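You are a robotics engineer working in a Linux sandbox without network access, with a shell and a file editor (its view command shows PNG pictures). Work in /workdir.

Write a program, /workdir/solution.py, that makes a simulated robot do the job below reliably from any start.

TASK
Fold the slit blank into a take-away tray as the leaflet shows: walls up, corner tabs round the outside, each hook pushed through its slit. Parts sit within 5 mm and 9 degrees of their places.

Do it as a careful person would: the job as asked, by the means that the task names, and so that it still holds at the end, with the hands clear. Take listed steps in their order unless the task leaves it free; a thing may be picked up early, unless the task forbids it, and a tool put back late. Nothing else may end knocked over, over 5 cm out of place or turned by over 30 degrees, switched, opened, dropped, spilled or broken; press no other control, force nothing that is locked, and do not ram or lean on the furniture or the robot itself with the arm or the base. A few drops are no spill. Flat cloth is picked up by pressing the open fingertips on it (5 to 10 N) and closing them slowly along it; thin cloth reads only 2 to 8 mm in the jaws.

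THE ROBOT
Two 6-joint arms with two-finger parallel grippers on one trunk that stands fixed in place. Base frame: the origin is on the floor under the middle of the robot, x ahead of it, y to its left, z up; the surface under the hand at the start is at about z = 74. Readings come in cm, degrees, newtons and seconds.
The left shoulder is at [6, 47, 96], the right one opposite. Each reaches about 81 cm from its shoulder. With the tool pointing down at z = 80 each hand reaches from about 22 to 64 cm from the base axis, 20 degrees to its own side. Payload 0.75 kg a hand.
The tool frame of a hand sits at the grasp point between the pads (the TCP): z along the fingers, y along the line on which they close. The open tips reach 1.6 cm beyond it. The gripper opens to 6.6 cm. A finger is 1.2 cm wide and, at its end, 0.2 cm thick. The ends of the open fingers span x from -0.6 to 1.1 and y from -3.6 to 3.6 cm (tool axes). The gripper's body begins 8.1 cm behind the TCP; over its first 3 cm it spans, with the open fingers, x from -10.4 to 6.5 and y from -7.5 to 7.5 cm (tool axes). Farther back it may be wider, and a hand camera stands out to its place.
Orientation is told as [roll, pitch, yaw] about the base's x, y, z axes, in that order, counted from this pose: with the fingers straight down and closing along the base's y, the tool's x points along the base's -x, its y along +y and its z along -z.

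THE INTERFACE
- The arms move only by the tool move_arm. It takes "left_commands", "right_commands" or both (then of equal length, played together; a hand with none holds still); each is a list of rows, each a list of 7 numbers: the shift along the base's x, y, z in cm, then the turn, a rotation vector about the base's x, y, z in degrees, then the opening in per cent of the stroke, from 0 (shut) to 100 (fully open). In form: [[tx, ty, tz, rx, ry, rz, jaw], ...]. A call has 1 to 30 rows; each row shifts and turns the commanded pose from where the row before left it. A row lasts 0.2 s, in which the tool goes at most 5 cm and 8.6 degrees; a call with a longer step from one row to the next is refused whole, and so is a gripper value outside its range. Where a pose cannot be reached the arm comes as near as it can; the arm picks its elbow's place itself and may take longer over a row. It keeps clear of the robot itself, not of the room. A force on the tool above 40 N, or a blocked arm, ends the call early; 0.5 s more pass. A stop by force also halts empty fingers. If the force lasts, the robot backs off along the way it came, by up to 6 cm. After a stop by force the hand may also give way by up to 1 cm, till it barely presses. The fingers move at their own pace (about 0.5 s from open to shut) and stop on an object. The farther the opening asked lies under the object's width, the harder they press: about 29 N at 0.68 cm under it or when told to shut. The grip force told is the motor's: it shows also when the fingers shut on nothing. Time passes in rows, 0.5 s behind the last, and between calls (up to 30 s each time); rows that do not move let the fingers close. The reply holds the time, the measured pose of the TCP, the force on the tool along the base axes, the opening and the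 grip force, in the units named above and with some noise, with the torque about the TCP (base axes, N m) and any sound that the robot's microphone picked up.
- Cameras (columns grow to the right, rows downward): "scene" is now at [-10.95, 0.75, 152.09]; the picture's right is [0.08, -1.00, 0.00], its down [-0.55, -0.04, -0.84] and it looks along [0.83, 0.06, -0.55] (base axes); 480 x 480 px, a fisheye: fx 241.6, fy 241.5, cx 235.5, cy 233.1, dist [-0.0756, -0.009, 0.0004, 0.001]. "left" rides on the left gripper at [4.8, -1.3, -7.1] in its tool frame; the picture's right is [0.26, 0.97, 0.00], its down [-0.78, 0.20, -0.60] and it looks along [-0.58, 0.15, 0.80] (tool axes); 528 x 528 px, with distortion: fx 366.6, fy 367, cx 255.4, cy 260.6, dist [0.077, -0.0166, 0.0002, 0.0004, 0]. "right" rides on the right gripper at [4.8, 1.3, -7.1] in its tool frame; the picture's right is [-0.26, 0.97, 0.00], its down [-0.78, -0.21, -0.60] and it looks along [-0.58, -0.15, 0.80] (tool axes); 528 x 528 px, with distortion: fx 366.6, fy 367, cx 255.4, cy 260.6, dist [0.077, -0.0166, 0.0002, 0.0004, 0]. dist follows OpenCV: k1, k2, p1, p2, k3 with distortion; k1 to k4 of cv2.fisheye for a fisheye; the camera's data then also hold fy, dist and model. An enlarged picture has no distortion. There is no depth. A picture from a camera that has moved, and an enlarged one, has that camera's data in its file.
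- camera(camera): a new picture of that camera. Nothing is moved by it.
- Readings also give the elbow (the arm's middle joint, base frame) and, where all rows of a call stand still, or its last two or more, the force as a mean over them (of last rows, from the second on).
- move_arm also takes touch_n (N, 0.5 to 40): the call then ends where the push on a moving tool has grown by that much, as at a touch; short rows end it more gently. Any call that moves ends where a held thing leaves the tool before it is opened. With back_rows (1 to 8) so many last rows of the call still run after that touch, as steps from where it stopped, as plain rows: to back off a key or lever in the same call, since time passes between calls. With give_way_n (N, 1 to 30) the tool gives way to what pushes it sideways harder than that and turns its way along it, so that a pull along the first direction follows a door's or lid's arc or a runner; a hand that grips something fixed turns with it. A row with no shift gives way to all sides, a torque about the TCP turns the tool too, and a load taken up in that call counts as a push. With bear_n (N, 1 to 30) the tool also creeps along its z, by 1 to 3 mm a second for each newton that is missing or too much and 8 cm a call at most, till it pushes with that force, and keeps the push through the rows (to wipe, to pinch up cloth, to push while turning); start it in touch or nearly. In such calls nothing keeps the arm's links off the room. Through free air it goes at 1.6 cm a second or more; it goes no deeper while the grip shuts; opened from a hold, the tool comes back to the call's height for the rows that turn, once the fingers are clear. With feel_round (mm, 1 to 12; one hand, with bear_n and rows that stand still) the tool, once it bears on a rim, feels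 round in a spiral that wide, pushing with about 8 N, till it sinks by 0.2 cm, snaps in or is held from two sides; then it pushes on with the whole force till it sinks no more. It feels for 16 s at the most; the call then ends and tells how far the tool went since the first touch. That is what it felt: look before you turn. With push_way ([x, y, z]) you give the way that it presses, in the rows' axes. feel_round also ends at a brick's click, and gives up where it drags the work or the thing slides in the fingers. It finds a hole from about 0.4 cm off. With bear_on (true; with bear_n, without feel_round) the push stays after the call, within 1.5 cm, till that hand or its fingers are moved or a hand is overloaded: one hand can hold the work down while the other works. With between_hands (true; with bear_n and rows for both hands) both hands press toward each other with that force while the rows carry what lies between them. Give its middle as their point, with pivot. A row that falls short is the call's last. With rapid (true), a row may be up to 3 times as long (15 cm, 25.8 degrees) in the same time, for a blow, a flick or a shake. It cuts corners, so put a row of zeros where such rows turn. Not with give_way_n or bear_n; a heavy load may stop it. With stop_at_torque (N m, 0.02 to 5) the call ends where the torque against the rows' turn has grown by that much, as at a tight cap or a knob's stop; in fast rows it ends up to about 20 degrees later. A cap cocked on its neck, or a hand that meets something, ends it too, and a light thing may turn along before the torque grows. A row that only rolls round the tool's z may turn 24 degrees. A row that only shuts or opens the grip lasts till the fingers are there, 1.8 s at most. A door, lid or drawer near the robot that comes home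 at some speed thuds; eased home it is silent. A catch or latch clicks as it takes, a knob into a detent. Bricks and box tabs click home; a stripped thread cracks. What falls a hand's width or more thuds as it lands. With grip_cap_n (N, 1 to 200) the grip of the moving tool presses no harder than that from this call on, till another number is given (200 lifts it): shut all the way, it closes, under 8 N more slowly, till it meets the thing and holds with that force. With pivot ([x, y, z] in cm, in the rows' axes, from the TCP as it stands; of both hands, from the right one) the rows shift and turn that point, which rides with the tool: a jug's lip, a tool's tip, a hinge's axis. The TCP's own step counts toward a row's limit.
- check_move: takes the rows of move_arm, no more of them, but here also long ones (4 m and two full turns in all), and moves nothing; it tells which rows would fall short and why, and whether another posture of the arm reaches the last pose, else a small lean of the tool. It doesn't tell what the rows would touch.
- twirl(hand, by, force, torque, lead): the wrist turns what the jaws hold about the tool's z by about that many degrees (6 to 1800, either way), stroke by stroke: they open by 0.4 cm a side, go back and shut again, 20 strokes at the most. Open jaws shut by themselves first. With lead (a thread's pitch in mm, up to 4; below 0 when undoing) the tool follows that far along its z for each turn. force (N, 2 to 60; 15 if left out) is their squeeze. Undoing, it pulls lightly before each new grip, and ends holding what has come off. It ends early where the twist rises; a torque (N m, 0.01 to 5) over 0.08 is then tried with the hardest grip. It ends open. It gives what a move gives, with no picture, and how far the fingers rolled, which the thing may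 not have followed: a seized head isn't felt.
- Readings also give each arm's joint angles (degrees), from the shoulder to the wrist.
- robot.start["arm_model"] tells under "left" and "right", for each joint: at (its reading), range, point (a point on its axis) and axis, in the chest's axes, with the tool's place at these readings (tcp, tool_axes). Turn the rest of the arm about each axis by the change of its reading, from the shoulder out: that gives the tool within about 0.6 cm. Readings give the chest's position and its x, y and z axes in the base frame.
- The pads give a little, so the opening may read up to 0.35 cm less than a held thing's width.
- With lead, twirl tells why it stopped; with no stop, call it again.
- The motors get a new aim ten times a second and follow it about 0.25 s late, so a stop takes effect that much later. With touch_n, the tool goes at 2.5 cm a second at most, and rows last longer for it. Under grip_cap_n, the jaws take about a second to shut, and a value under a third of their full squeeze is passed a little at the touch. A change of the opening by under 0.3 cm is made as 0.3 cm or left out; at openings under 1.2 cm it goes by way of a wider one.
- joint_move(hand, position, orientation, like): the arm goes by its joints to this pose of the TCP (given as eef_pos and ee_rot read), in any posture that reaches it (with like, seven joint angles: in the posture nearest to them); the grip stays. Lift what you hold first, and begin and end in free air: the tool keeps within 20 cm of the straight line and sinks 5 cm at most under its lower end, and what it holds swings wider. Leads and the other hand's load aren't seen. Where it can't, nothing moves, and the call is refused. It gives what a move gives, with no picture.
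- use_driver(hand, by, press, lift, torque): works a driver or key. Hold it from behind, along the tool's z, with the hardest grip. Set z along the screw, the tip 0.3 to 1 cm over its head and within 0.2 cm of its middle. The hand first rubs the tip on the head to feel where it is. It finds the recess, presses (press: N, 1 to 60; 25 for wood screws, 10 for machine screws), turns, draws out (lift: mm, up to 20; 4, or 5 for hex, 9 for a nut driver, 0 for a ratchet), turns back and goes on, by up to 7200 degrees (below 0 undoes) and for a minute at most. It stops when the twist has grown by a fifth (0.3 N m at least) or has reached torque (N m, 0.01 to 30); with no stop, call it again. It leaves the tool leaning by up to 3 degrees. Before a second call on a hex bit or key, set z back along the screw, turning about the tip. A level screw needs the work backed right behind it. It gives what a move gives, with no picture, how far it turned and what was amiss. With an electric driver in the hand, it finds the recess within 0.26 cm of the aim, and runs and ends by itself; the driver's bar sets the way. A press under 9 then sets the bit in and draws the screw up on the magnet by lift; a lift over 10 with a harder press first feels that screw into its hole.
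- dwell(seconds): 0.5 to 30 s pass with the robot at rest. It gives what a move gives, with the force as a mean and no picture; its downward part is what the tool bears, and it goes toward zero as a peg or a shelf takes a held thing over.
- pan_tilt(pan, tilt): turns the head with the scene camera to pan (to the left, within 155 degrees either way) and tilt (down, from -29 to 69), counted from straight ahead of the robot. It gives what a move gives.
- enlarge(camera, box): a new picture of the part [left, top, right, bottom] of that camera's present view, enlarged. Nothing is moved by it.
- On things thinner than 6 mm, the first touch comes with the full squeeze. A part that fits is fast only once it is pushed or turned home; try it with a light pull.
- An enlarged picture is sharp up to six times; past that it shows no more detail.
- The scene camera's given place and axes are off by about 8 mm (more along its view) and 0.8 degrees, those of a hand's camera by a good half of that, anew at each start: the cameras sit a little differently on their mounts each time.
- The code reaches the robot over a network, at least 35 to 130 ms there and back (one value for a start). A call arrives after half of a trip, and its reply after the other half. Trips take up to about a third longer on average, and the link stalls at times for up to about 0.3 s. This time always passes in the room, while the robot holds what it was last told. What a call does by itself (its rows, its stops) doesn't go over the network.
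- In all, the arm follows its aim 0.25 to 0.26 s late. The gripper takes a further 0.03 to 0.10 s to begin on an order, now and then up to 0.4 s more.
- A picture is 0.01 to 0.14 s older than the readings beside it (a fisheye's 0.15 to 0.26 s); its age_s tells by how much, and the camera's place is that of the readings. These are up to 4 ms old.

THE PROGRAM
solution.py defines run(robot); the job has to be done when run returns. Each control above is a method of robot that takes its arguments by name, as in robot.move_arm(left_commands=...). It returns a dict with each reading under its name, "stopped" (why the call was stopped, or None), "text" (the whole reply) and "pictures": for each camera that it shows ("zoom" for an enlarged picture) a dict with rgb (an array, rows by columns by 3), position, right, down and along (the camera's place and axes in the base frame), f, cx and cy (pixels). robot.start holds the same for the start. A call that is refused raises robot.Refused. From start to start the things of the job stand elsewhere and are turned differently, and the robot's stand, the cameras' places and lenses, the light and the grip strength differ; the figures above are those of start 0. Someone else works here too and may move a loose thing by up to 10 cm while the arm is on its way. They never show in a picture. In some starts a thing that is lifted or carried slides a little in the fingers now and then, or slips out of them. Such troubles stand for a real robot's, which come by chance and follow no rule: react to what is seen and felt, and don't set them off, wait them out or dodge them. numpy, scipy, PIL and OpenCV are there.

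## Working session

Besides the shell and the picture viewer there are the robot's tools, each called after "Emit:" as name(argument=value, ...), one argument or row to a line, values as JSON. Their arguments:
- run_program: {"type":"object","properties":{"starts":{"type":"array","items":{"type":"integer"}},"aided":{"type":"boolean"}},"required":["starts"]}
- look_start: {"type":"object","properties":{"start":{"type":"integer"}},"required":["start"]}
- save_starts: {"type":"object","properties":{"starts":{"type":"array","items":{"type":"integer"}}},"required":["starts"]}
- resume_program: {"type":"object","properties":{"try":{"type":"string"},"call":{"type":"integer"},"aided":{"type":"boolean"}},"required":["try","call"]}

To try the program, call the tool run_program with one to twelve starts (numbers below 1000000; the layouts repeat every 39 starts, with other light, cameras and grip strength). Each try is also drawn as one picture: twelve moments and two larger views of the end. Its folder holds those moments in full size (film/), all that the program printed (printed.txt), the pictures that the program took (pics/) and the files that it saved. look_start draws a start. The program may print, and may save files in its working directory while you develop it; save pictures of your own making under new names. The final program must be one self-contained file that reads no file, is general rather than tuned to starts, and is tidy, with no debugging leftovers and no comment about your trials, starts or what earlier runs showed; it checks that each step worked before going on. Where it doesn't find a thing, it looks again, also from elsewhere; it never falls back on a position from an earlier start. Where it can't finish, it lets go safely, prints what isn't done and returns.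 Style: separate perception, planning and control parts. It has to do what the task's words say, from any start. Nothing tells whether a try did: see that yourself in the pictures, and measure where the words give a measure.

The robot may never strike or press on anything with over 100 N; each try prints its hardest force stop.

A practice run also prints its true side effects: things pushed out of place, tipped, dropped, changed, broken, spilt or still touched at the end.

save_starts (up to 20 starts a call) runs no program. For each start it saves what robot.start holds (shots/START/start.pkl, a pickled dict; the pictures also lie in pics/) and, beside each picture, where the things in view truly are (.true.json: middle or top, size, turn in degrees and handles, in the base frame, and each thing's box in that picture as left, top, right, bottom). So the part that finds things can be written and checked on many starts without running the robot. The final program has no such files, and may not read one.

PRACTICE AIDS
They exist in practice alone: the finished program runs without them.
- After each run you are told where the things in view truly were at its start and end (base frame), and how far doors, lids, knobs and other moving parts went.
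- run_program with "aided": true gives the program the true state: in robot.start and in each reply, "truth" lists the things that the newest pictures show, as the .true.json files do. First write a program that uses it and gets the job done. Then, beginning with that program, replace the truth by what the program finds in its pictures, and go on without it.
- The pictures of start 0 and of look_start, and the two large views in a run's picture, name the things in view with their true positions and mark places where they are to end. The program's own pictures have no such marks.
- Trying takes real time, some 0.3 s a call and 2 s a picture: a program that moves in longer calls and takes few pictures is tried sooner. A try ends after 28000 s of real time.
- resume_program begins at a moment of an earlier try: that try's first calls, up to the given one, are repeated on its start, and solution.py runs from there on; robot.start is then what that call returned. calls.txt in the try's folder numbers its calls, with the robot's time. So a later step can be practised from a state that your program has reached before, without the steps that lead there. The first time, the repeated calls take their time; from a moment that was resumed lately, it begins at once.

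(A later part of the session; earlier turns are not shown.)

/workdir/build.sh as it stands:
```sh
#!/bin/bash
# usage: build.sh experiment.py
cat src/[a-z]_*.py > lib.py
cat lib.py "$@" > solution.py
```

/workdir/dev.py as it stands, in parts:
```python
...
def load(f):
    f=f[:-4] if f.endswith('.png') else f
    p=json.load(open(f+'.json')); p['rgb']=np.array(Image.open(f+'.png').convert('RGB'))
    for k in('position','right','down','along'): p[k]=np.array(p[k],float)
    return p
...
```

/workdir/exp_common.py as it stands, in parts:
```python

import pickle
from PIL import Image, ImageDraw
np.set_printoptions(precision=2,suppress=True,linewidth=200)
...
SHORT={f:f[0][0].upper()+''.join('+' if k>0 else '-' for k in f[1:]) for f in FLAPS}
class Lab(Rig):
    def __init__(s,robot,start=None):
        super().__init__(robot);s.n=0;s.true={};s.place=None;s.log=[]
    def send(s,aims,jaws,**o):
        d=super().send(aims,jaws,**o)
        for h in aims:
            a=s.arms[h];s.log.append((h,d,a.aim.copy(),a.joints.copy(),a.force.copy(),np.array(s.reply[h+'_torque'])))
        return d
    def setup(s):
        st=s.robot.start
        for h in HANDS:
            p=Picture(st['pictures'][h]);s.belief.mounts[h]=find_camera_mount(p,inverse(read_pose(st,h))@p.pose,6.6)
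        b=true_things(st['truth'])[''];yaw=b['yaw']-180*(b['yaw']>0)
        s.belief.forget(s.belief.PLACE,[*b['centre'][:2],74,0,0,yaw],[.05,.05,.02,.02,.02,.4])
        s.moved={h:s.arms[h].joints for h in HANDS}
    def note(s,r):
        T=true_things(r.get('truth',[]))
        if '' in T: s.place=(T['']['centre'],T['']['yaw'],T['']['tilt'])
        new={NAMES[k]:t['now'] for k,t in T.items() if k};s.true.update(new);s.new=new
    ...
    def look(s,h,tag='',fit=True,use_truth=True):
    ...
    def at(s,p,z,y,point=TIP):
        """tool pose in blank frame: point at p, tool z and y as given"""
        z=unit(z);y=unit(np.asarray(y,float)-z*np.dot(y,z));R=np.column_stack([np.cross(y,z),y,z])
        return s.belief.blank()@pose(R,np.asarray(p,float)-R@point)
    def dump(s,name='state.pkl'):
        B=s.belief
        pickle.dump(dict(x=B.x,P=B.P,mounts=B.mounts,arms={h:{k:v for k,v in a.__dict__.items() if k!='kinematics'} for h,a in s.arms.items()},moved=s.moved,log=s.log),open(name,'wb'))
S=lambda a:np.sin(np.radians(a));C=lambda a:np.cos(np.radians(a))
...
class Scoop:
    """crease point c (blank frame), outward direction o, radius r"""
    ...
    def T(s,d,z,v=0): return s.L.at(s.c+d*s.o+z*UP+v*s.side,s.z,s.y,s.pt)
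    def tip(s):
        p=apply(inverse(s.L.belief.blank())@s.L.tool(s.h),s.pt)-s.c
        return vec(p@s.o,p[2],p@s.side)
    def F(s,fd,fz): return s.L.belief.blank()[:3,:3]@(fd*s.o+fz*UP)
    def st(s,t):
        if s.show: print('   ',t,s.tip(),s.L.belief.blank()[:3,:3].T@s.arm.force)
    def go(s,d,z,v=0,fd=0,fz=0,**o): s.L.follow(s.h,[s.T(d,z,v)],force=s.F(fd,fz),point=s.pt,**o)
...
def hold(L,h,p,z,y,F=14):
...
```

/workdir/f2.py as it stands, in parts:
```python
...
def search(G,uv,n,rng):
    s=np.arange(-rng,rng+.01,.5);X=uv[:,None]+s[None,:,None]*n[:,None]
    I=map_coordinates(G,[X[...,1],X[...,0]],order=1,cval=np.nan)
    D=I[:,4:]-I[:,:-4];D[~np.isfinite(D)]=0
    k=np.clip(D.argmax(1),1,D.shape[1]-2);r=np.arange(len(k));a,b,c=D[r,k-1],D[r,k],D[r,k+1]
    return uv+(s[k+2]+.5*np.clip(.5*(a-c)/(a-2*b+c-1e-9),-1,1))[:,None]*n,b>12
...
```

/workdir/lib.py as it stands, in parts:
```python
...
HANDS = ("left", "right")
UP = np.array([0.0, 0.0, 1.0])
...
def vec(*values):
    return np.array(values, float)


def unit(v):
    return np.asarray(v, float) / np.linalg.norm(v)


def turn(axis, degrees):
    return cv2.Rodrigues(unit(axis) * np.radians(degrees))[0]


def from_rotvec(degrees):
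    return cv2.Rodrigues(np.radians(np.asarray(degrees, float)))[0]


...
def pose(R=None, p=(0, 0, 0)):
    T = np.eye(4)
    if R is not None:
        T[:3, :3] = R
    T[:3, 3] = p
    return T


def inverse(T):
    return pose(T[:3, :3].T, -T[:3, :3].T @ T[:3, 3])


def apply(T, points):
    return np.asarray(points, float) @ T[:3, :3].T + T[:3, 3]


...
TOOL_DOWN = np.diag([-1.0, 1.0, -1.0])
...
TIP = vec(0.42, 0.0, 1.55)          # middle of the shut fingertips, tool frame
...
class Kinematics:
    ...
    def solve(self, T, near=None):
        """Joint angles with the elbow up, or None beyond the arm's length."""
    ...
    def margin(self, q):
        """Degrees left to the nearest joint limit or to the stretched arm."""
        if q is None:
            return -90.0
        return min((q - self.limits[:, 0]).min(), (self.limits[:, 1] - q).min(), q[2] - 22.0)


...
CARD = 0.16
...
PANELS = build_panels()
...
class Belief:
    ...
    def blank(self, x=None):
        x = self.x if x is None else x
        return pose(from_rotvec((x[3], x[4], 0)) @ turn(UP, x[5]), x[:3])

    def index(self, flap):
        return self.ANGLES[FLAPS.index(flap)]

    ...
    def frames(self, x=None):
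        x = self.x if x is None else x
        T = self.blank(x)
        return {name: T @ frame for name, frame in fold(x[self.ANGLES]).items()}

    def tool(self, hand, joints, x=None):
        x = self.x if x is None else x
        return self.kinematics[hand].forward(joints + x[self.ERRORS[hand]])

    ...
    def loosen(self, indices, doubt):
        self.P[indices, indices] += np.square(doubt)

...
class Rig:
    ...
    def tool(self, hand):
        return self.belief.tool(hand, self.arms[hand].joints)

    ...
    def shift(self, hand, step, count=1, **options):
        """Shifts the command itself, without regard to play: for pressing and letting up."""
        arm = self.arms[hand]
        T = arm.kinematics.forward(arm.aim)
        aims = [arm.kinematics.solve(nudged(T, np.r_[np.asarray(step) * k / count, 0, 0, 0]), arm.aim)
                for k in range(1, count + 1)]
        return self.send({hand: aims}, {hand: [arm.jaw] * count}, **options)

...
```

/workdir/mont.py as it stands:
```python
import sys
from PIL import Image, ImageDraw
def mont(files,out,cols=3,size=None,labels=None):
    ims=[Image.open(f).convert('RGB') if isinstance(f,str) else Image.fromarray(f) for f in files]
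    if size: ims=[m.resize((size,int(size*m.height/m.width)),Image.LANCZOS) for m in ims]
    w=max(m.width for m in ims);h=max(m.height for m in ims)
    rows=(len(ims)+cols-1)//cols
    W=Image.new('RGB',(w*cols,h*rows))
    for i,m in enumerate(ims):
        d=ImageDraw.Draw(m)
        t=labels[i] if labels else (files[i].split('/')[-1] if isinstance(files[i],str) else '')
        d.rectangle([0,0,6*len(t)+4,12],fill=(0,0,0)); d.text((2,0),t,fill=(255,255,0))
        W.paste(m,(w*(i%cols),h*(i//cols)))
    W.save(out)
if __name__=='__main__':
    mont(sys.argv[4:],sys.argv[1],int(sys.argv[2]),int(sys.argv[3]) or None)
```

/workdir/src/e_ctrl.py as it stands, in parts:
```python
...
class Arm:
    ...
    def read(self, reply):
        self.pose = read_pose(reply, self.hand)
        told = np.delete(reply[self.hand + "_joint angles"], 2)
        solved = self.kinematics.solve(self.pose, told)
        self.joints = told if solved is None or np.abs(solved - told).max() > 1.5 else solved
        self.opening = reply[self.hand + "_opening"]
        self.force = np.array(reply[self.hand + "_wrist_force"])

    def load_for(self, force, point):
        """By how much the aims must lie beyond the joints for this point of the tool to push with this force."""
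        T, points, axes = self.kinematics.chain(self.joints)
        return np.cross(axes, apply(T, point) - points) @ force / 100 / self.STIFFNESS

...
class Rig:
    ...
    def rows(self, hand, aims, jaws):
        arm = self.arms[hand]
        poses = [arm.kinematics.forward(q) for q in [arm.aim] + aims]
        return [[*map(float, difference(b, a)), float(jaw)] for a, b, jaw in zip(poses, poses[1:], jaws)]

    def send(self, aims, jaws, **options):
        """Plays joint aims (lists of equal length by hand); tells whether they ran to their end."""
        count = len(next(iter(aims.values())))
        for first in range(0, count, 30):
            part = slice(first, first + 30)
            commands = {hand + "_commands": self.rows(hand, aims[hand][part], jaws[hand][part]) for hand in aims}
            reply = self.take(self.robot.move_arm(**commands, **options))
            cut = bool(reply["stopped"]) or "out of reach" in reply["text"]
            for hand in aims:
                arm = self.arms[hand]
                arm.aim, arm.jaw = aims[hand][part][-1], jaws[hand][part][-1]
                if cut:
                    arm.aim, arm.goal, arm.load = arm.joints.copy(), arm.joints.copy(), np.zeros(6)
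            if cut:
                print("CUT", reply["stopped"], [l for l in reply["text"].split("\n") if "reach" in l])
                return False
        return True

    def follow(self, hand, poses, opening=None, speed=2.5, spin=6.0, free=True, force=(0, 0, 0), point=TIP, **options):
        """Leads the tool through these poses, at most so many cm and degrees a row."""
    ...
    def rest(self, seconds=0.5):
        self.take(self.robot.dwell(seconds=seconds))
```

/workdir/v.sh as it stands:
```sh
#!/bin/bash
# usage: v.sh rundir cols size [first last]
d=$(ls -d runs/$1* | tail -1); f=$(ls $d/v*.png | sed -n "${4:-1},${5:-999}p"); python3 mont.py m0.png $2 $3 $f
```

```bash
cd /workdir; python3 - <<'E'
import re
s=open('src/e_ctrl.py').read()
old=s[s.index('    def send(self, aims, jaws, **options):'):s.index('        count = len(next(iter(aims.values())))')]
new='''    def split(self, aims, jaws):
        """The same aims with others put in where a step is too long for one row."""
        steps = np.array([[max(np.linalg.norm(row[:3]) / 4.0, np.linalg.norm(row[3:6]) / 7.5)
                           for row in self.rows(hand, aims[hand], jaws[hand])] for hand in aims])
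        counts = np.maximum(1, np.ceil(steps.max(axis=0))).astype(int)
        finer = {hand: [a + (b - a) * (k + 1) / n for a, b, n in zip([self.arms[hand].aim] + path, path, counts)
                        for k in range(n)] for hand, path in aims.items()}
        return finer, {hand: list(np.repeat(jaws[hand], counts)) for hand in aims}

    def send(self, aims, jaws, **options):
        """Plays joint aims (lists of equal length by hand); tells whether they ran to their end."""
        aims, jaws = self.split(aims, jaws)
'''
s=s.replace(old,new)
open('src/e_ctrl.py','w').write(s)
s=open('exp_common.py').read()
s=s.replace("""    def __init__(s,robot,start=None):
        super().__init__(robot);s.n=0;s.true={};s.place=None;s.log=[]
""","""    def __init__(s,robot,start=None):
        super().__init__(Counted(robot));s.n=0;s.true={};s.place=None;s.log=[]
    def check(s,tag=''):
        d={k:v for k,v in s.__dict__.items() if k not in('robot','belief','arms','scene','reply')}
        d['B']={k:v for k,v in s.belief.__dict__.items() if k!='kinematics'}
        d['A']={h:{k:v for k,v in a.__dict__.items() if k!='kinematics'} for h,a in s.arms.items()}
        d['start']={k:v for k,v in s.robot.start.items() if k!='pictures'}
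        pickle.dump(d,open(f'ck{s.robot.n}.pkl','wb'));print('== checkpoint',tag,s.robot.n)
    @classmethod
    def resume(c,robot,run,n):
        import glob
        d=pickle.load(open(glob.glob(f'/workdir/runs/{run}*/ck{n}.pkl')[0],'rb'))
        R=Counted(robot);R.start=d.pop('start');s=c(R);s.robot.n=n
        s.belief.__dict__.update(d.pop('B'))
        for h,a in d.pop('A').items(): s.arms[h].__dict__.update(a)
        s.__dict__.update(d);s.n=0;return s
""")
s=s.replace("class Lab(Rig):","""class Counted:
    def __init__(s,r): s.r=r;s.n=0;s.start=r.start;s.Refused=r.Refused
    def __getattr__(s,k):
        f=getattr(s.r,k)
        def g(**a):
            s.n+=1;r=f(**a)
            for l in r.get('text','').split('\\n'):
                if re.search('sound|click|thud|crack|heard',l,re.I): print('SOUND',s.n,l)
            return r
        return g
class Lab(Rig):""")
s=s.replace("import pickle\n","import pickle,re\n")
s+='''
def touch(L,h,Tf,pt,z=.5,F=7.5,step=.12):
    """Tf(z) pose; descend until the force reading says so"""
    A=L.arms[h]
    for k in range(20):
        z-=step;L.follow(h,[Tf(z)],free=False,point=pt)
        if A.force[2]>F: break
    return z
def waist(L,h,pt,force,rows=3):
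    A=L.arms[h];d=A.load_for(force,pt)[0];a0=A.aim.copy()
    d=A.joints[0]+d+np.sign(d)*A.play[0]-a0[0]
    L.send({h:[a0+np.r_[d*(k+1)/rows,0,0,0,0,0] for k in range(rows)]},{h:[A.jaw]*rows})
def hook_flip(L,h,c,a=25,P=5,rows=4):
    H=('hook',*c);A=L.arms[h]
    s=Scoop(L,h,(18.51*c[0],12.9*c[1],0),(c[0],0,0),1.1,a,show=True)
    tang=unit(np.cross(UP,L.belief.blank()@np.r_[s.c,1][:4] if 0 else apply(L.belief.blank(),s.c)-A.kinematics.shoulder))
    inward=s.F(-1,0);tang*=np.sign(tang@inward);lat=(tang@(L.belief.blank()[:3,:3]@s.side))/(tang@inward)
    print('off tangent',np.degrees(np.arctan(lat)))
    s.go(s.r+1.5,1.6,opening=6.6);L.rest();L.look(h)
    g=.3;v=-lat*g
    s.go(s.r+g,.9,v);s.go(s.r+g,.8,v);L.rest();L.look(h)
    s.go(s.r+g,.6,v);s.go(s.r+g,.45,v);s.st('over')
    touch(L,h,lambda z:s.T(s.r+g,z,v),s.pt,s.tip()[1]);s.st('down')
    waist(L,h,s.pt,tang*(P+1));s.st('preload')
    for w in (5.6,4.6,3.6,2.6,0):
        L.send({h:[A.aim]},{h:[100*w/6.6]});s.st('close %.1f'%w);L.look(h,'c%.1f'%w,fit=False)
    s.go(0,2.5,free=False);s.go(2.6,2,opening=6.6);L.rest();L.look(h,'after')
    return s
def hook_flat(L,h,c,a=23):
    s=Scoop(L,h,(18.51*c[0],12.9*c[1],0),(c[0],0,0),1.1,a,show=True);s.pt=TIP
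    s.go(2.2,1.2,opening=0);s.go(1.8,.6);s.go(1.6,.35);s.st('ready')
    for d,z in ((1,.35),(.55,.45),(.3,.8),(-.1,.85),(-.5,.75)):
        s.go(d,z,speed=.3);s.st('%.2f %.2f'%(d,z));L.look(h,'%.2f %.2f'%(d,z),fit=False)
    touch(L,h,lambda z:s.T(-.55,z),s.pt,.7,F=10,step=.15);s.st('pressed');L.look(h,'pressed',fit=False)
    s.go(-.3,1.6,free=False);s.go(1.5,2.2);s.go(2.6,2.2,opening=6.6);s.pt=TIP+vec(0,-s.sg*3.3,0);s.go(2.6,2);L.rest();L.look(h,'after')
'''
open('exp_common.py','w').write(s)
E
cat > e8.py <<'E'
def run(robot):
    L=Lab(robot);L.setup()
    L.robot.pan_tilt(pan=0,tilt=55)
    z=(S(20),0,-C(20))
    L.follow('left',[L.at((-13,8,8),z,(0,1,0))]);L.rest();L.look('left')
    hold(L,'left',(-4,12.6),z,(0,1,0),16)
    L.belief.loosen([0,1,5],[.1,.1,.5]);L.check('held')
    hook_flip(L,'right',(1,1));L.check('flipped')
    hook_flat(L,'right',(1,1));L.check('flat')
E
./build.sh exp_common.py e8.py
```

```text
(no output)
```

Emit:
run_program(
  starts=[2],
  aided=true,
)

```text
start 2: the program ran to its end; ended at 62 s after 67 calls; force stops 1, the hardest at 40 N; side effects: none; picture: runs/024_start2/film.png
truly, at the start (base frame, cm): slit tray blank middle [35.3, 4.4, 74.1], turned -80.0 degrees; slit tray blank right end wall middle [38.3, -12.2, 74.1], turned to 0.0 degrees (shut 90.0, open 0.0); slit tray blank front right corner tab middle [25.5, -14.4, 74.1], turned to 0.0 degrees (shut 90.0, open 0.0); slit tray blank left end wall middle [32.4, 21.1, 74.1], turned to 0.0 degrees (shut 90.0, open 0.0); slit tray blank front side wall middle [22.8, 2.2, 74.1], turned to 0.0 degrees (shut 90.0, open 0.0); slit tray blank back left corner tab middle [45.1, 23.3, 74.1], turned to 0.0 degrees (shut 90.0, open 0.0);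 slit tray blank back right corner tab middle [51.0, -9.9, 74.1], turned to 0.0 degrees (shut 90.0, open 0.0); slit tray blank back left hook middle [44.7, 25.4, 74.1], turned to 0.0 degrees (shut 90.0, open 0.0); slit tray blank back right hook middle [51.4, -12.0, 74.1], turned to 0.0 degrees (shut 90.0, open 0.0); slit tray blank back side wall middle [47.9, 6.7, 74.1], turned to 0.0 degrees (shut 90.0, open 0.0); tray leaflet middle [72.1, -5.3, 87.3], turned -78.0 degrees
truly, at the end (base frame, cm): slit tray blank middle [32.8, 2.4, 74.1], turned -75.0 degrees; slit tray blank back right hook middle [49.8, -11.4, 76.9], turned to 8.0 degrees (shut 90.0, open 0.0); slit tray blank back right corner tab middle [49.5, -10.1, 75.2], turned to 47.8 degrees (shut 90.0, open 0.0); slit tray blank back side wall middle [45.2, 5.7, 74.1], turned to -0.0 degrees (shut 90.0, open 0.0); slit tray blank back left corner tab middle [41.0, 22.0, 74.1], turned to 0.9 degrees (shut 90.0, open 0.0); slit tray blank right end wall middle [37.2, -14.0, 74.1], turned to 0.1 degrees (shut 90.0, open 0.0); slit tray blank left end wall middle [28.5, 18.8, 74.1], turned to 0.8 degrees (shut 90.0, open 0.0); tray leaflet middle [72.1, -5.3, 87.3], turned -78.0 degrees; slit tray blank front right corner tab middle [24.6, -17.2, 74.1], turned to 0.1 degrees (shut 90.0, open 0.0); slit tray blank front side wall middle [20.5, -0.9, 74.1], turned to -0.0 degrees (shut 90.0, open 0.0)
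truly, parts that move: slit tray blank right end wall turns from 90 (shut) to 0 (open) degrees: 0 at the start, 0 to 0.1 on the way, 0.1 at the end; slit tray blank front right corner tab turns from 90 (shut) to 0 (open) degrees: 0 at the start, 0 to 0.1 on the way, 0.1 at the end; slit tray blank left end wall turns from 90 (shut) to 0 (open) degrees: 0 at the start, 0 to 0.8 on the way, 0.8 at the end; slit tray blank front side wall turns from 90 (shut) to 0 (open) degrees: 0 at the start, 0 to 0 on the way, -0 at the end; slit tray blank back left corner tab turns from 90 (shut) to 0 (open) degrees: 0 at the start, 0 to 1 on the way, 0.9 at the end; slit tray blank back right corner tab turns from 90 (shut) to 0 (open) degrees: 0 at the start, 0 to 83.8 on the way, 47.8 at the end; slit tray blank back left hook turns from 90 (shut) to 0 (open) degrees: 0 at the start, 0 to 0 on the way, 0 at the end; slit tray blank back right hook turns from 90 (shut) to 0 (open) degrees: 0 at the start, -140 to 47.2 on the way, 8 at the end
 left 249 0.98 corr [ 0.33 -0.25  0.1  -1.45 -0.61  1.53] tip [-12.94   8.01   7.86]  ([35.3, 4.4, 74.1], -80.0, 0)
hold [-4.09 12.28  0.34] [-4.6  2.8 19.5]
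== checkpoint held 15
off tangent -28.0912714418897
 right 91 0.89 corr [ 0.1  -0.21 -0.24 -0.07 -1.55  3.23] tip [18.55 12.46  2.16]  ([35.1, 4.6, 74.1], -80.0, 0)
 right 95 0.88 corr [ 0.01 -0.06 -0.    0.04  0.23  0.08] tip [17.08 13.08  2.04]  ([35.1, 4.6, 74.1], -80.0, 0)
    over [1.37 0.29 0.01] [-4.21 11.48 -4.4 ]
    down [ 1.21 -0.07  0.32] [  7.13 -15.74   8.3 ]
    preload [ 1.05 -0.08  0.49] [ 10.4  -10.32   6.8 ]
    close 5.6 [-0.44 -0.2  -0.22] [2.2  1.55 3.  ]
c5.6 T++=26 H++=-140 ([35.1, 4.7, 74.1], -80.0, 0)
    close 4.6 [-0.16 -0.43 -0.2 ] [ 5.86 -6.59  3.1 ]
c4.6 T++=30 H++=-140 ([35.1, 4.7, 74.1], -80.0, 0)
    close 3.6 [-1.   -0.41 -0.61] [0.32 3.6  1.6 ]
c3.6 T++=63 H++=-140 ([35.1, 4.7, 74.1], -80.0, 0)
    close 2.6 [-0.97 -0.43 -0.71] [  7.04 -13.29   3.5 ]
c2.6 H++=-140 T++=73 ([35.1, 4.7, 74.1], -80.0, 0)
    close 0.0 [-0.55 -0.51 -0.5 ] [ 3.99 -3.33  0.8 ]
c0.0 H++=-117 T++=84 ([35.2, 4.7, 74.1], -79.0, 0)
CUT stopped in row 1 (left hand): the force on the tool passed its limit at 40 N (the readings are from after the stop); the commanded pose is now the measured one []
after right 102 0.89 corr [ 0.19 -0.16  0.07 -0.18  0.43  0.13] tip [15.46 12.33  2.19] H++=-64 T++=48 T-+=1 E-=1 ([35.0, 4.8, 74.1], -80.0, 0)
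== checkpoint flipped 46
    ready [1.82 1.15 0.6 ] [ 2.44 -5.29 20.8 ]
    1.00 0.35 [1.87 0.95 0.66] [  9.63 -14.84  23.7 ]
1.00 0.35 H++=40 T++=32 T-+=1 E-=1 ([36.1, 1.3, 74.1], -78.0, 0)
    0.55 0.45 [1.83 0.83 0.79] [ 11.57 -13.55  25.5 ]
0.55 0.45 H++=44 T++=29 T-+=1 E-=1 ([36.0, 1.2, 74.1], -77.0, 0)
    0.30 0.80 [1.73 0.82 0.81] [ 9.98 -3.94 22.1 ]
0.30 0.80 H++=44 T++=29 T-+=1 E-=1 ([36.1, 1.4, 74.1], -77.0, 0)
    -0.10 0.85 [0.64 0.8  0.54] [ 9.57 -2.76 21.1 ]
-0.10 0.85 H++=46 T++=28 T-+=1 E-=1 ([35.6, 2.4, 74.1], -77.0, 0)
    -0.50 0.75 [-0.74  0.76 -0.06] [ 7.32 -2.27 21.3 ]
-0.50 0.75 H++=47 T++=28 T-+=1 E-=1 ([34.6, 3.4, 74.1], -76.0, 0)
    pressed [-0.79  0.73 -0.03] [10.63 -7.2  25.5 ]
pressed H++=47 T++=27 T-+=1 E-=1 ([34.5, 3.4, 74.1], -76.0, 0)
after right 0 0.00 corr [0. 0. 0. 0. 0. 0.] tip [19.2  12.4   1.33] H++=8 T++=48 T-+=1 E-=1 ([32.8, 2.4, 74.1], -75.0, 0)
== checkpoint flat 67
```

```bash
cd /workdir; sed -n 36,50p runs/024_start2/calls.txt | cut -c1-330; ./v.sh 024 4 400 3 10
```

```text
36 35.6 s camera
37 36.8 s move_arm
38 36.9 s camera
39 38.0 s move_arm
40 38.1 s camera
41 39.3 s move_arm
42 39.3 s camera
43 40.7 s move_arm
44 41.5 s move_arm
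45 42.5 s dwell
46 42.6 s camera
47 44.2 s move_arm
48 45.1 s move_arm
49 45.9 s move_arm
50 47.4 s move_arm
```

View /workdir/m0.png

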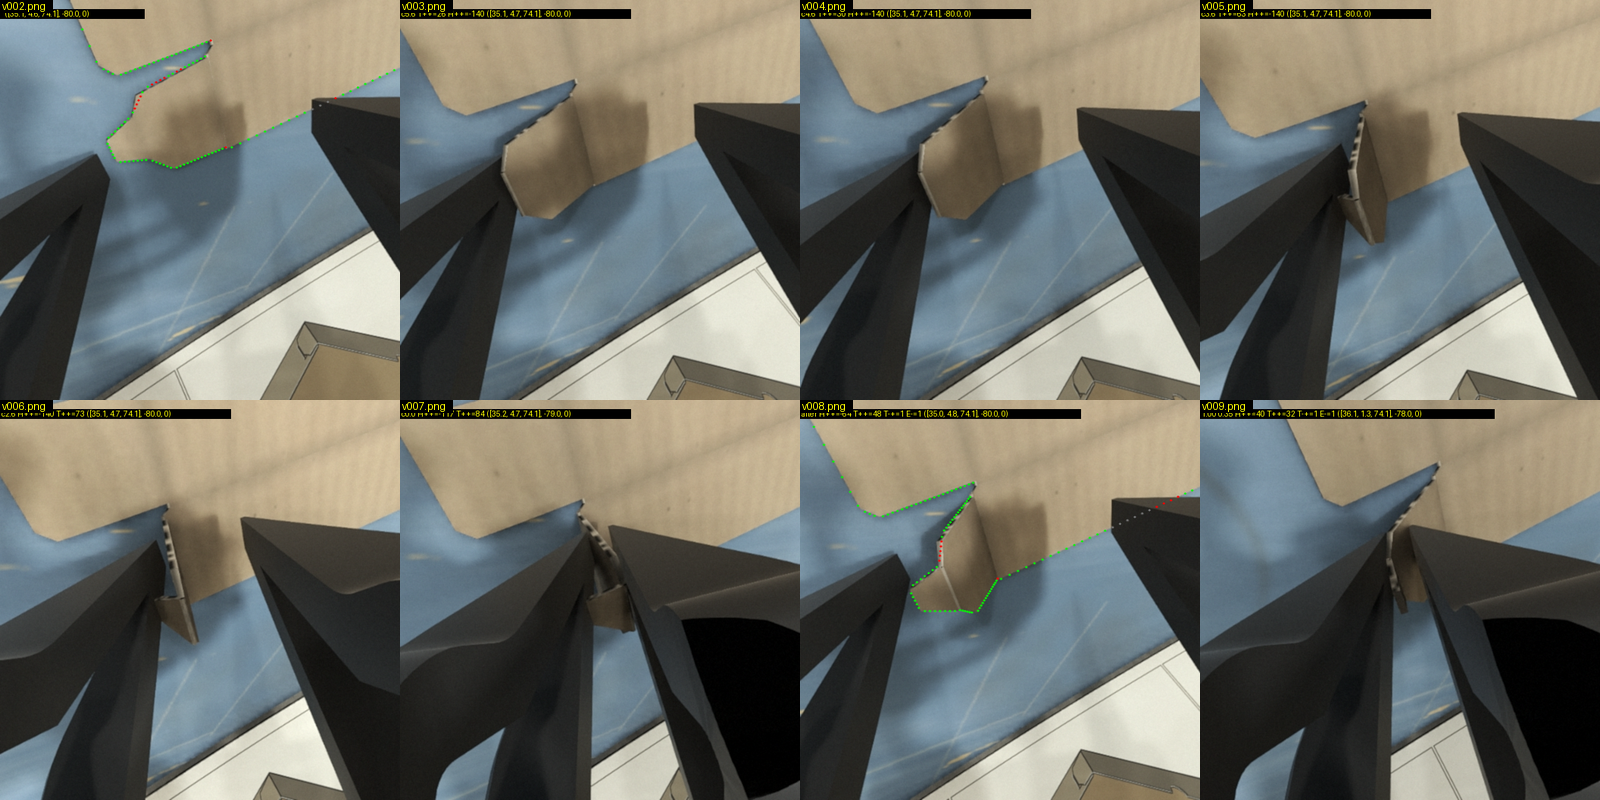

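View /workdir/runs/024_start2/film.png

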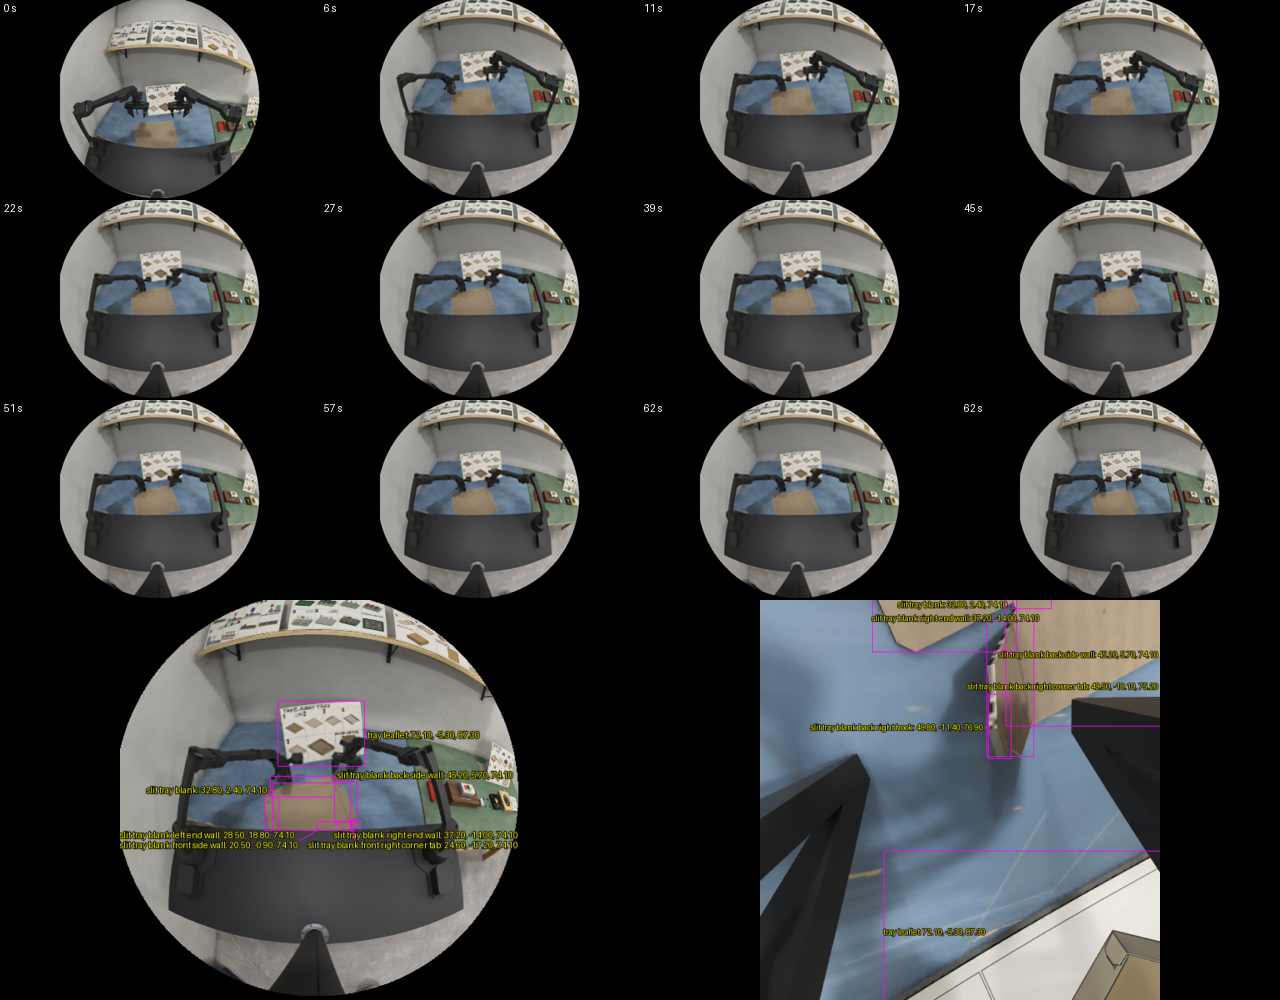

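```bash
cd /workdir; cat e3.py; cat e2.py | head -50; for r in runs/01[4-9]*; do echo $r; tail -12 $r/printed.txt | cut -c1-170; done | head -120
```

```text
def run(robot):
    L=Lab(robot);L.setup()
    robot.pan_tilt(pan=-10,tilt=55)
    z=(S(10),0,-C(10))
    L.follow('left',[L.at((-13,-8,8),z,(0,1,0))]);L.rest();L.look('left')
    hold(L,'left',(-6,3),z,(0,1,0))
    L.belief.loosen([0,1,5],[.3,.3,1])
    spy=lambda t:L.spy(apply(L.belief.blank(),(17,3,1)),t)
    res=[]
    for i,(a,P) in enumerate(((30,9),(20,9),(10,9),(0,9),(45,9),(30,6),(20,6),(10,6),(0,6))):
        print('---',a,P)
        s=Scoop(L,'right',(15.05,3,0),(1,0,0),3.79,a,show=True)
        s.approach()
        e=s.engage(P);p=s.tip()
        ok=e and s.lift(P,9,k=.07)
        spy('%d %d'%(a,P));res.append((a,P,e,ok,L.true['end',1],s.z0,p,s.tip()))
        s.go(5.5,1.5,free=False)
    for r in res: print(*r)
    print(L.arms['right'].play)
def run(robot):
    L=Lab(robot);L.setup()
    robot.pan_tilt(pan=-10,tilt=55)
    z=(S(10),0,-C(10))
    L.follow('left',[L.at((-13,-8,8),z,(0,1,0))]);L.rest();L.look('left')
    L.follow('left',[L.at((-6,0,2),z,(0,1,0))],opening=4)
    L.settle('left',L.at((-6,0,.5),z,(0,1,0)))
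    press(L,'left',20)
    L.belief.loosen([0,1,5],[.3,.3,1])
    pt=TIP+vec(0,-3.3,0);y=(-1,0,0);Rb=L.belief.blank()[:3,:3]
    R=L.arms['right']
    def tip(): return apply(inverse(L.belief.blank())@L.tool('right'),pt)
    def st(t): print('   ',t,tip(),Rb.T@R.force)
    spy=lambda t:L.spy(apply(L.belief.blank(),(17,3,1)),t)
    a=45
    z=(-S(a),0,-C(a))
    L.follow('right',[L.at((20.5,3,1.5),z,y,pt)]);L.rest();L.look('right')
    L.settle('right',L.at((19.3,3,.6),z,y,pt));L.rest();L.look('right')
    L.follow('right',[L.at((19.3,3,.3),z,y,pt)],free=False)
    for k in range(10):
        p=tip();L.shift('right',(0,0,-.2),2)
        if p[2]-tip()[2]<.03 and R.force[2]>7: break
    st('down')
    still=0
    for k in range(12):
        p=tip();L.shift('right',Rb@vec(-.25,0,0),2)
        still=still+1 if p[0]-tip()[0]<.04 else 0
        if still>=2 and tip()[0]<19.05 or tip()[0]<18.3: break
    st('push')
    for k in range(30):
        p=tip();t=np.degrees(np.arctan2(p[2],p[0]-15.05))
        if t>45: break
        L.shift('right',Rb@(.35*vec(-S(t+8),0,C(t+8))),2);st('lift')
    spy('45');L.look('right',fit=False)
    arc=lambda t,r:L.at((15.05+r*C(t),3,.08+r*S(t)),z,y,pt)
    L.follow('right',[arc(45,5.5)],speed=.5,free=False);spy('free')
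    L.follow('right',[arc(8,5.5),arc(5,4.2),arc(7,3.0),arc(30,3)],speed=.5,free=False);spy('under')
    for t in (60,90,105,120,135,150):
        L.follow('right',[arc(k,3.0) for k in np.arange(35,t+1,5)],speed=.4,free=False);st('at %d'%t);spy('at %d'%t)
        if L.true['end',1]<35: break
        L.follow('right',[arc(k,3.0) for k in np.arange(t,9,-10)],speed=1,free=False);spy('off %d'%t)
        if t==120:
            L.rest(30);spy('30 s');L.rest(30);spy('60 s')
    L.dump()
runs/014_start33
10  ([35.5, 0.7, 74.1], -87.0, 0)
20 [17.93  2.91  0.95] [-3.96  8.52 -7.5 ] [-3.3  6.7 18.6]
20  ([35.5, 0.7, 74.1], -87.0, 0)
30 [17.62  2.99  1.49] [ 0.75 -1.04 -6.7 ] [-4.1  5.6 17.6]
30  ([35.5, 0.6, 74.1], -87.0, 0)
45 [17.06  2.96  2.16] [-0.88 -1.56 -6.8 ] [-4.9  6.9 17.3]
45  ([35.5, 0.6, 74.1], -87.0, 0)
free  ([35.5, 0.6, 74.1], -87.0, 0)
under  ([35.5, 0.6, 74.1], -87.0, 0)
at 60 [16.55  2.98  2.48] [ 0.55 -0.93 -7.  ] [-4.   6.7 17.5]
at 60  ([35.5, 0.6, 74.1], -87.0, 0)
  ([35.5, 0.6, 74.1], -87.0, 0)
runs/015_start33
    lift [18.52  3.19  0.24] [ 1.8   1.81 -8.  ]
    lift [18.5   3.19  0.48] [ 3.01  0.14 -9.  ]
    lift [17.33  2.61  0.98] [-0.51 -0.17 -7.6 ]
15 0.5 E+=2 ([36.9, 0.8, 74.1], -83.0, 0)
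(45, 0.0, 11.4, array([18.74,  3.41,  1.03]))
(30, 0, 14.7, array([18.46,  3.33,  1.  ]))
(15, 0, 14.1, array([18.31,  3.83,  0.92]))
(3, 0, 1.3, array([17.11,  2.51,  0.86]))
(55, 0, 11.7, array([18.75,  3.45,  0.94]))
(45, 0.5, 9.0, array([18.7 ,  4.31,  0.77]))
(30, 0.5, 12.9, array([18.31,  4.06,  0.96]))
(15, 0.5, 1.9, array([17.33,  2.61,  0.98]))
runs/016_start33
off 105 E+=46 ([35.8, 0.4, 74.1], -87.0, 0)
    at 120 [14.4   3.19  2.29] [ 8.3  -7.85  5.7 ]
at 120 E+=112 ([35.8, 0.4, 74.1], -86.0, 0)
off 120 E+=57 ([35.8, 0.4, 74.1], -86.0, 0)
30 s E+=57 ([35.9, 0.3, 74.1], -87.0, 0)
60 s E+=57 ([35.9, 0.3, 74.1], -87.0, 0)
    at 135 [13.48  3.1   1.89] [ 7.98 -8.23  6.8 ]
at 135 E+=137 ([35.9, 0.3, 74.1], -87.0, 0)
off 135 E+=71 ([35.9, 0.3, 74.1], -87.0, 0)
    at 150 [12.91  2.94  1.29] [ 7.82 -7.42  6.3 ]
at 150 E+=157 ([35.9, 0.3, 74.1], -87.0, 0)
off 150 E+=81 ([35.9, 0.3, 74.1], -87.0, 0)
runs/017_start33
(-5, 0, 0)  ([32.2, 8.0, 74.1], -87.0, 0)
[30.84  2.17 75.89] [-4.7 10.8 12.1]
(0, -8, 0)  ([31.3, 0.5, 74.1], -83.0, 0)
[34.33  1.33 75.84] [-9.8 11.  11.9]
(5, 0, 0)  ([34.5, -0.6, 74.1], -86.0, 0)
[35.29  1.65 75.88] [ 0.4 -2.4 14.3]
25  ([35.5, -1.6, 74.1], -86.0, 0)
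[34.79  1.2  75.83] [-6.7  6.3  9. ]
-50  ([35.5, 0.3, 74.1], -87.0, 0)
[35.6   1.95 75.84] [ 3.3 -3.6 14.1]
25  ([35.7, -0.2, 74.1], -87.0, 0)
end  ([35.2, 8.2, 74.1], -89.0, 0)
runs/018_start33
 right 0 0.00 corr [0. 0. 0. 0. 0. 0.] tip [23.53  2.46  4.72]  ([35.4, 0.9, 74.1], -87.0, 0)
press 10 [22.59  3.71  0.15] [-10.4  -7.7  21.3]
 right 63 0.38 corr [0. 0. 0. 0. 0. 0.] tip [23.19  3.27  4.88]  ([35.4, 0.9, 74.1], -87.0, 0)
press 1 [23.02  3.08  0.95] [-12.7  -9.3  19.8]
runs/019_start33
    lift -0 [ 3.11  0.49 -0.4 ] [ 0.76 -0.75 -7.5 ]
45 3  ([35.8, 0.3, 74.1], -87.0, 0)
(30, 5, np.True_, False, 0.0, np.float64(-0.038334652928986745), array([ 3.8 , -0.03,  0.03]), array([ 2.75,  0.32, -0.69]))
(20, 5, np.True_, False, 0.0, np.float64(-0.12379288274725608), array([ 3.9 , -0.1 , -0.04]), array([ 2.93,  0.19, -1.18]))
(10, 5, np.True_, False, 1.1, np.float64(-0.1549114305987045), array([ 3.94, -0.16, -0.04]), array([ 2.93,  0.36, -1.18]))
(0, 5, np.True_, False, 0.9, np.float64(0.014369592064785497), array([3.86, 0.03, 0.04]), array([ 3.07,  0.26, -0.86]))
(20, 3, np.True_, False, 1.4, np.float64(-0.1299839356493342), array([ 3.98, -0.13,  0.11]), array([ 3.41,  0.23, -0.52]))
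(10, 3, np.True_, False, 0.3, np.float64(-0.13029224535112682), array([ 4.11, -0.13, -0.01]), array([ 3.22,  0.66, -0.73]))
(0, 3, np.True_, False, 0.3, np.float64(0.0155054424703982), array([4.05, 0.05, 0.1 ]), array([ 3.55,  0.16, -0.13]))
(10, 8, np.True_, False, 0.3, np.float64(-0.11087751554160485), array([ 3.81, -0.11, -0.03]), array([ 2.05,  0.86, -1.12]))
(45, 3, np.True_, False, 0.0, np.float64(0.10006290761862946), array([ 3.76,  0.1 , -0.  ]), array([ 3.11,  0.49, -0.4 ]))
[0.09 0.87 0.46 0.33 0.3  0.19]
```

```bash
cd /workdir; cat >> exp_common.py <<'E'

class Hinge:
    """work at a crease: frame from belief; tilt a (outward lean), cam side, finger point"""
    def __init__(s,L,h,flap,along=0,cam=1,show=True):
        s.L,s.h,s.flap,s.along,s.cam,s.show=L,h,flap,along,cam,show;s.arm=L.arms[h];s.p=PANELS[flap];s.parent=None
    def frame(s):
        p=s.p;F=s.L.belief.frames()[p.parent] if s.parent is None else s.L.belief.blank()@s.parent
        return F@pose(np.column_stack([p.outward,-p.axis,UP]),p.crease-p.axis*s.along-vec(0,0,CARD/2))
    def pt(s,w): return TIP+vec(0,s.cam*w/2,0)
    def T(s,d,z,a,w,v=0):
        y=s.cam*vec(C(a),0,-S(a));zt=vec(-S(a),0,-C(a));R=np.column_stack([np.cross(y,zt),y,zt])
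        return s.frame()@pose(R,vec(d,v,z)-R@s.pt(w))
    def tip(s,w=None):
        p=apply(inverse(s.frame())@s.L.tool(s.h),s.pt(s.arm.opening if w is None else w));return p[[0,2,1]]
    def st(s,t):
        if s.show: print('   ',t,s.tip(),'w %.2f'%s.arm.opening,s.frame()[:3,:3].T@s.arm.force,s.L.reply[s.h+'_gripper_force'])
    def go(s,d,z,a,w,v=0,fd=0,fz=0,jaw=None,**o):
        return s.L.follow(s.h,[s.T(d,z,a,w,v)],opening=w if jaw is None else jaw,force=s.frame()[:3,:3]@vec(fd,0,fz),point=s.pt(w),**o)
    def arc(s,r,t0,t1,a,w,**o):
        n=int(abs(t1-t0)/8)+1
        return s.L.follow(s.h,[s.T(r*C(t),.08+r*S(t),a,w) for t in np.linspace(t0,t1,n+1)[1:]],**o)
def wall_lift(L,h,flap,along,cam,a=30,cap=5,top=60):
    s=Hinge(L,h,flap,along,cam);r=3.79;w=6.59
    s.go(r+1.5,6,a,w);s.go(r+1.5,1.6,a,w);L.rest();L.look(h)
    s.go(r+.4,.9,a,w);s.go(r+.4,.8,a,w);L.rest();L.look(h)
    s.go(r+.4,.5,a,w);s.st('over')
    touch(L,h,lambda z:s.T(r+.4,z,a,w),s.pt(w),s.tip()[1]);s.st('down');z0=s.tip()[1]
    L.send({h:[s.arm.aim]*3},{h:[0]*3},grip_cap_n=cap);s.st('shut');L.look(h,'shut',fit=False)
    R=s.frame()[:3,:3]
    p=s.tip();t=np.degrees(np.arctan2(p[1]-z0,p[0]))
    for t2 in np.linspace(t,top,4)[1:]:
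        L.shift(h,R@vec(r*(C(t2)-C(t)),0,r*(S(t2)-S(t))),4);t=t2;s.st('lift %.0f'%t);L.look(h,'lift',fit=False)
    return s
def unhold(L,h):
    T=L.tool(h);L.follow(h,[pose(T[:3,:3],T[:3,3]+vec(0,0,1.5))],free=False,speed=.5);L.follow(h,[pose(T[:3,:3],T[:3,3]+vec(0,0,7))],opening=6.6)
E
cat > e8.py <<'E'
def run(robot):
    L=Lab(robot);L.setup()
    L.robot.pan_tilt(pan=0,tilt=55)
    z=(-S(35),0,-C(35))
    L.follow('right',[L.at((13,3,9),z,(0,1,0))]);L.rest();L.look('right')
    hold(L,'right',(-9,2),z,(0,1,0),14)
    L.belief.loosen([0,1,5],[.1,.1,.5]);L.check('held')
    s=wall_lift(L,'left',('side',1),11,1)
    s.go(3.5,5,30,0,free=False);s.go(5,4,30,6.6,grip_cap_n=200);L.rest();L.look('left','after');L.check('lifted')
E
./build.sh exp_common.py e8.py
```

```text
(no output)
```

Emit:
run_program(
  starts=[2],
  aided=true,
)

```text
start 2: the program ran to its end; ended at 50 s after 46 calls; force stops 0; side effects: hooked tray is still touched; picture: runs/025_start2/film.png
truly, at the start (base frame, cm): slit tray blank middle [35.3, 4.4, 74.1], turned -80.0 degrees; slit tray blank right end wall middle [38.3, -12.2, 74.1], turned to 0.0 degrees (shut 90.0, open 0.0); slit tray blank front right corner tab middle [25.5, -14.4, 74.1], turned to 0.0 degrees (shut 90.0, open 0.0); slit tray blank left end wall middle [32.4, 21.1, 74.1], turned to 0.0 degrees (shut 90.0, open 0.0); slit tray blank front side wall middle [22.8, 2.2, 74.1], turned to 0.0 degrees (shut 90.0, open 0.0); slit tray blank back left corner tab middle [45.1, 23.3, 74.1], turned to 0.0 degrees (shut 90.0, open 0.0); slit tray blank back right corner tab middle [51.0, -9.9, 74.1], turned to 0.0 degrees (shut 90.0, open 0.0); slit tray blank back left hook middle [44.7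, 25.4, 74.1], turned to 0.0 degrees (shut 90.0, open 0.0); slit tray blank back right hook middle [51.4, -12.0, 74.1], turned to 0.0 degrees (shut 90.0, open 0.0); slit tray blank back side wall middle [47.9, 6.7, 74.1], turned to 0.0 degrees (shut 90.0, open 0.0); tray leaflet middle [72.1, -5.3, 87.3], turned -78.0 degrees
truly, at the end (base frame, cm): slit tray blank middle [35.1, 4.1, 74.1], turned -80.0 degrees; slit tray blank back left corner tab middle [44.9, 22.9, 74.1], turned to 0.0 degrees (shut 90.0, open 0.0); slit tray blank left end wall middle [32.2, 20.8, 74.1], turned to 0.1 degrees (shut 90.0, open 0.0); slit tray blank back side wall middle [47.7, 6.3, 74.1], turned to 0.0 degrees (shut 90.0, open 0.0); slit tray blank front side wall middle [22.5, 1.9, 74.1], turned to 0.0 degrees (shut 90.0, open 0.0); slit tray blank right end wall middle [38.1, -12.6, 74.1], turned to 0.0 degrees (shut 90.0, open 0.0); slit tray blank back right corner tab middle [50.8, -10.2, 74.1], turned to 0.0 degrees (shut 90.0, open 0.0); slit tray blank front right corner tab middle [25.3, -14.7, 74.1], turned to 0.0 degrees (shut 90.0, open 0.0); slit tray blank back right hook middle [51.1, -12.4, 74.1], turned to -0.0 degrees (shut 90.0, open 0.0); tray leaflet middle [72.1, -5.3, 87.3], turned -78.0 degrees
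truly, parts that move: slit tray blank right end wall turns from 90 (shut) to 0 (open) degrees: 0 at the start, 0 to 0 on the way, 0 at the end; slit tray blank front right corner tab turns from 90 (shut) to 0 (open) degrees: 0 at the start, 0 to 0 on the way, 0 at the end; slit tray blank left end wall turns from 90 (shut) to 0 (open) degrees: 0 at the start, 0 to 0.1 on the way, 0.1 at the end; slit tray blank front side wall turns from 90 (shut) to 0 (open) degrees: 0 at the start, 0 to 0 on the way, 0 at the end; slit tray blank back left corner tab turns from 90 (shut) to 0 (open) degrees: 0 at the start, 0 to 0 on the way, 0 at the end; slit tray blank back right corner tab turns from 90 (shut) to 0 (open) degrees: 0 at the start, 0 to 0 on the way, 0 at the end; slit tray blank back left hook turns from 90 (shut) to 0 (open) degrees: 0 at the start, 0 to 0 on the way, -0 at the end; slit tray blank back right hook turns from 90 (shut) to 0 (open) degrees: 0 at the start, 0 to 0 on the way, -0 at the end
 right 86 0.99 corr [ 0.07 -0.04 -0.08  0.16 -1.77  3.4 ] tip [13.38  2.6   8.32]  ([35.3, 4.4, 74.1], -80.0, 0)
hold [-8.82  1.96  0.49] [-4.5 -7.4 16.9]
== checkpoint held 14
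 left 227 0.95 corr [ 0.26 -0.48 -0.41 -2.92 -0.59  0.81] tip [-10.63  13.32   2.47]  ([35.1, 4.1, 74.1], -80.0, 0)
 left 180 0.91 corr [ 0.04  0.17  0.19  0.31  0.06 -0.07] tip [-11.3   12.32   2.58]  ([35.1, 4.1, 74.1], -80.0, 0)
    over [4.08 0.53 0.06] w 6.61 [-9.06  8.74  2.7 ] 0.1
    down [ 4.51 -0.09 -0.38] w 6.53 [-14.49  11.39   7.7 ] 0.1
    shut [ 1.69  1.17 -0.36] w 0.00 [-9.51  8.52  3.2 ] 5.9
shut  ([35.1, 4.1, 74.1], -80.0, 0)
    lift 45 [ 1.28  0.86 -0.14] w 0.00 [12.91 -9.4  -2.4 ] 5.8
lift  ([35.1, 4.1, 74.1], -80.0, 0)
    lift 52 [0.67 0.53 0.09] w 0.00 [ 18.69 -14.75  -6.2 ] 5.8
lift  ([35.1, 4.1, 74.1], -80.0, 0)
    lift 60 [ 0.32  0.8  -0.02] w 0.00 [ 17.25 -13.69  -6.4 ] 6.4
lift  ([35.1, 4.1, 74.1], -80.0, 0)
after left 236 0.96 corr [-0.    0.03 -0.02  0.01 -0.03 -0.03] tip [-10.92  13.15   5.42]  ([35.1, 4.1, 74.1], -80.0, 0)
== checkpoint lifted 46
```

```bash
cd /workdir; cat > e9.py <<'E'
def run(robot):
    L=Lab(robot);rng=np.random.default_rng(1);data=[]
    def rec(kind,prev):
        for h in HANDS:
            a=L.arms[h];data.append((h,kind,prev[h],a.aim.copy(),a.joints.copy(),a.force.copy(),np.array(L.reply[h+'_torque'])))
    def move(goal,kind,n):
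        prev={h:(L.arms[h].aim.copy(),L.arms[h].joints.copy()) for h in HANDS}
        aims={h:[L.arms[h].aim+(goal[h]-L.arms[h].aim)*(k+1)/n for k in range(n)] for h in HANDS}
        ok=L.send(aims,{h:[100]*n for h in HANDS})
        if ok: rec(kind,prev)
        return ok
    move({h:L.arms[h].aim for h in HANDS},'still',1)
    for i in range(10):
        goal={}
        for h,sg in (('left',1),('right',-1)):
            while True:
                p=vec(rng.uniform(26,42),sg*rng.uniform(11,36),rng.uniform(86,90))
                R=from_rotvec(np.r_[rng.uniform(-40,40),rng.uniform(-30,30),0])@turn(UP,rng.uniform(-100,100))@TOOL_DOWN
                T=pose(R,p);q=L.arms[h].kinematics.solve(T,L.arms[h].joints)
                if L.arms[h].kinematics.margin(q)>8 and sg*(p-20*R[:,2])[1]>11 and (p-20*R[:,2])[0]<42: break
            goal[h]=q
        move(goal,'far',12)
        for k in range(9):
            d={h:rng.choice([-1,1],6)*rng.uniform(1,1.8,6)*vec(.6,1.3,1,.7,.7,.7) for h in HANDS}
            move({h:goal[h]+d[h] for h in HANDS},'near%d'%(1+k%3*2),1+k%3*2)
            if k%4==0:
                prev={h:(L.arms[h].aim.copy(),L.arms[h].joints.copy()) for h in HANDS};L.rest(1);rec('rest',prev)
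    pickle.dump((data,{k:v for k,v in robot.start.items() if k!='pictures'}),open('id.pkl','wb'))
E
./build.sh exp_common.py e9.py
```

```text
(no output)
```

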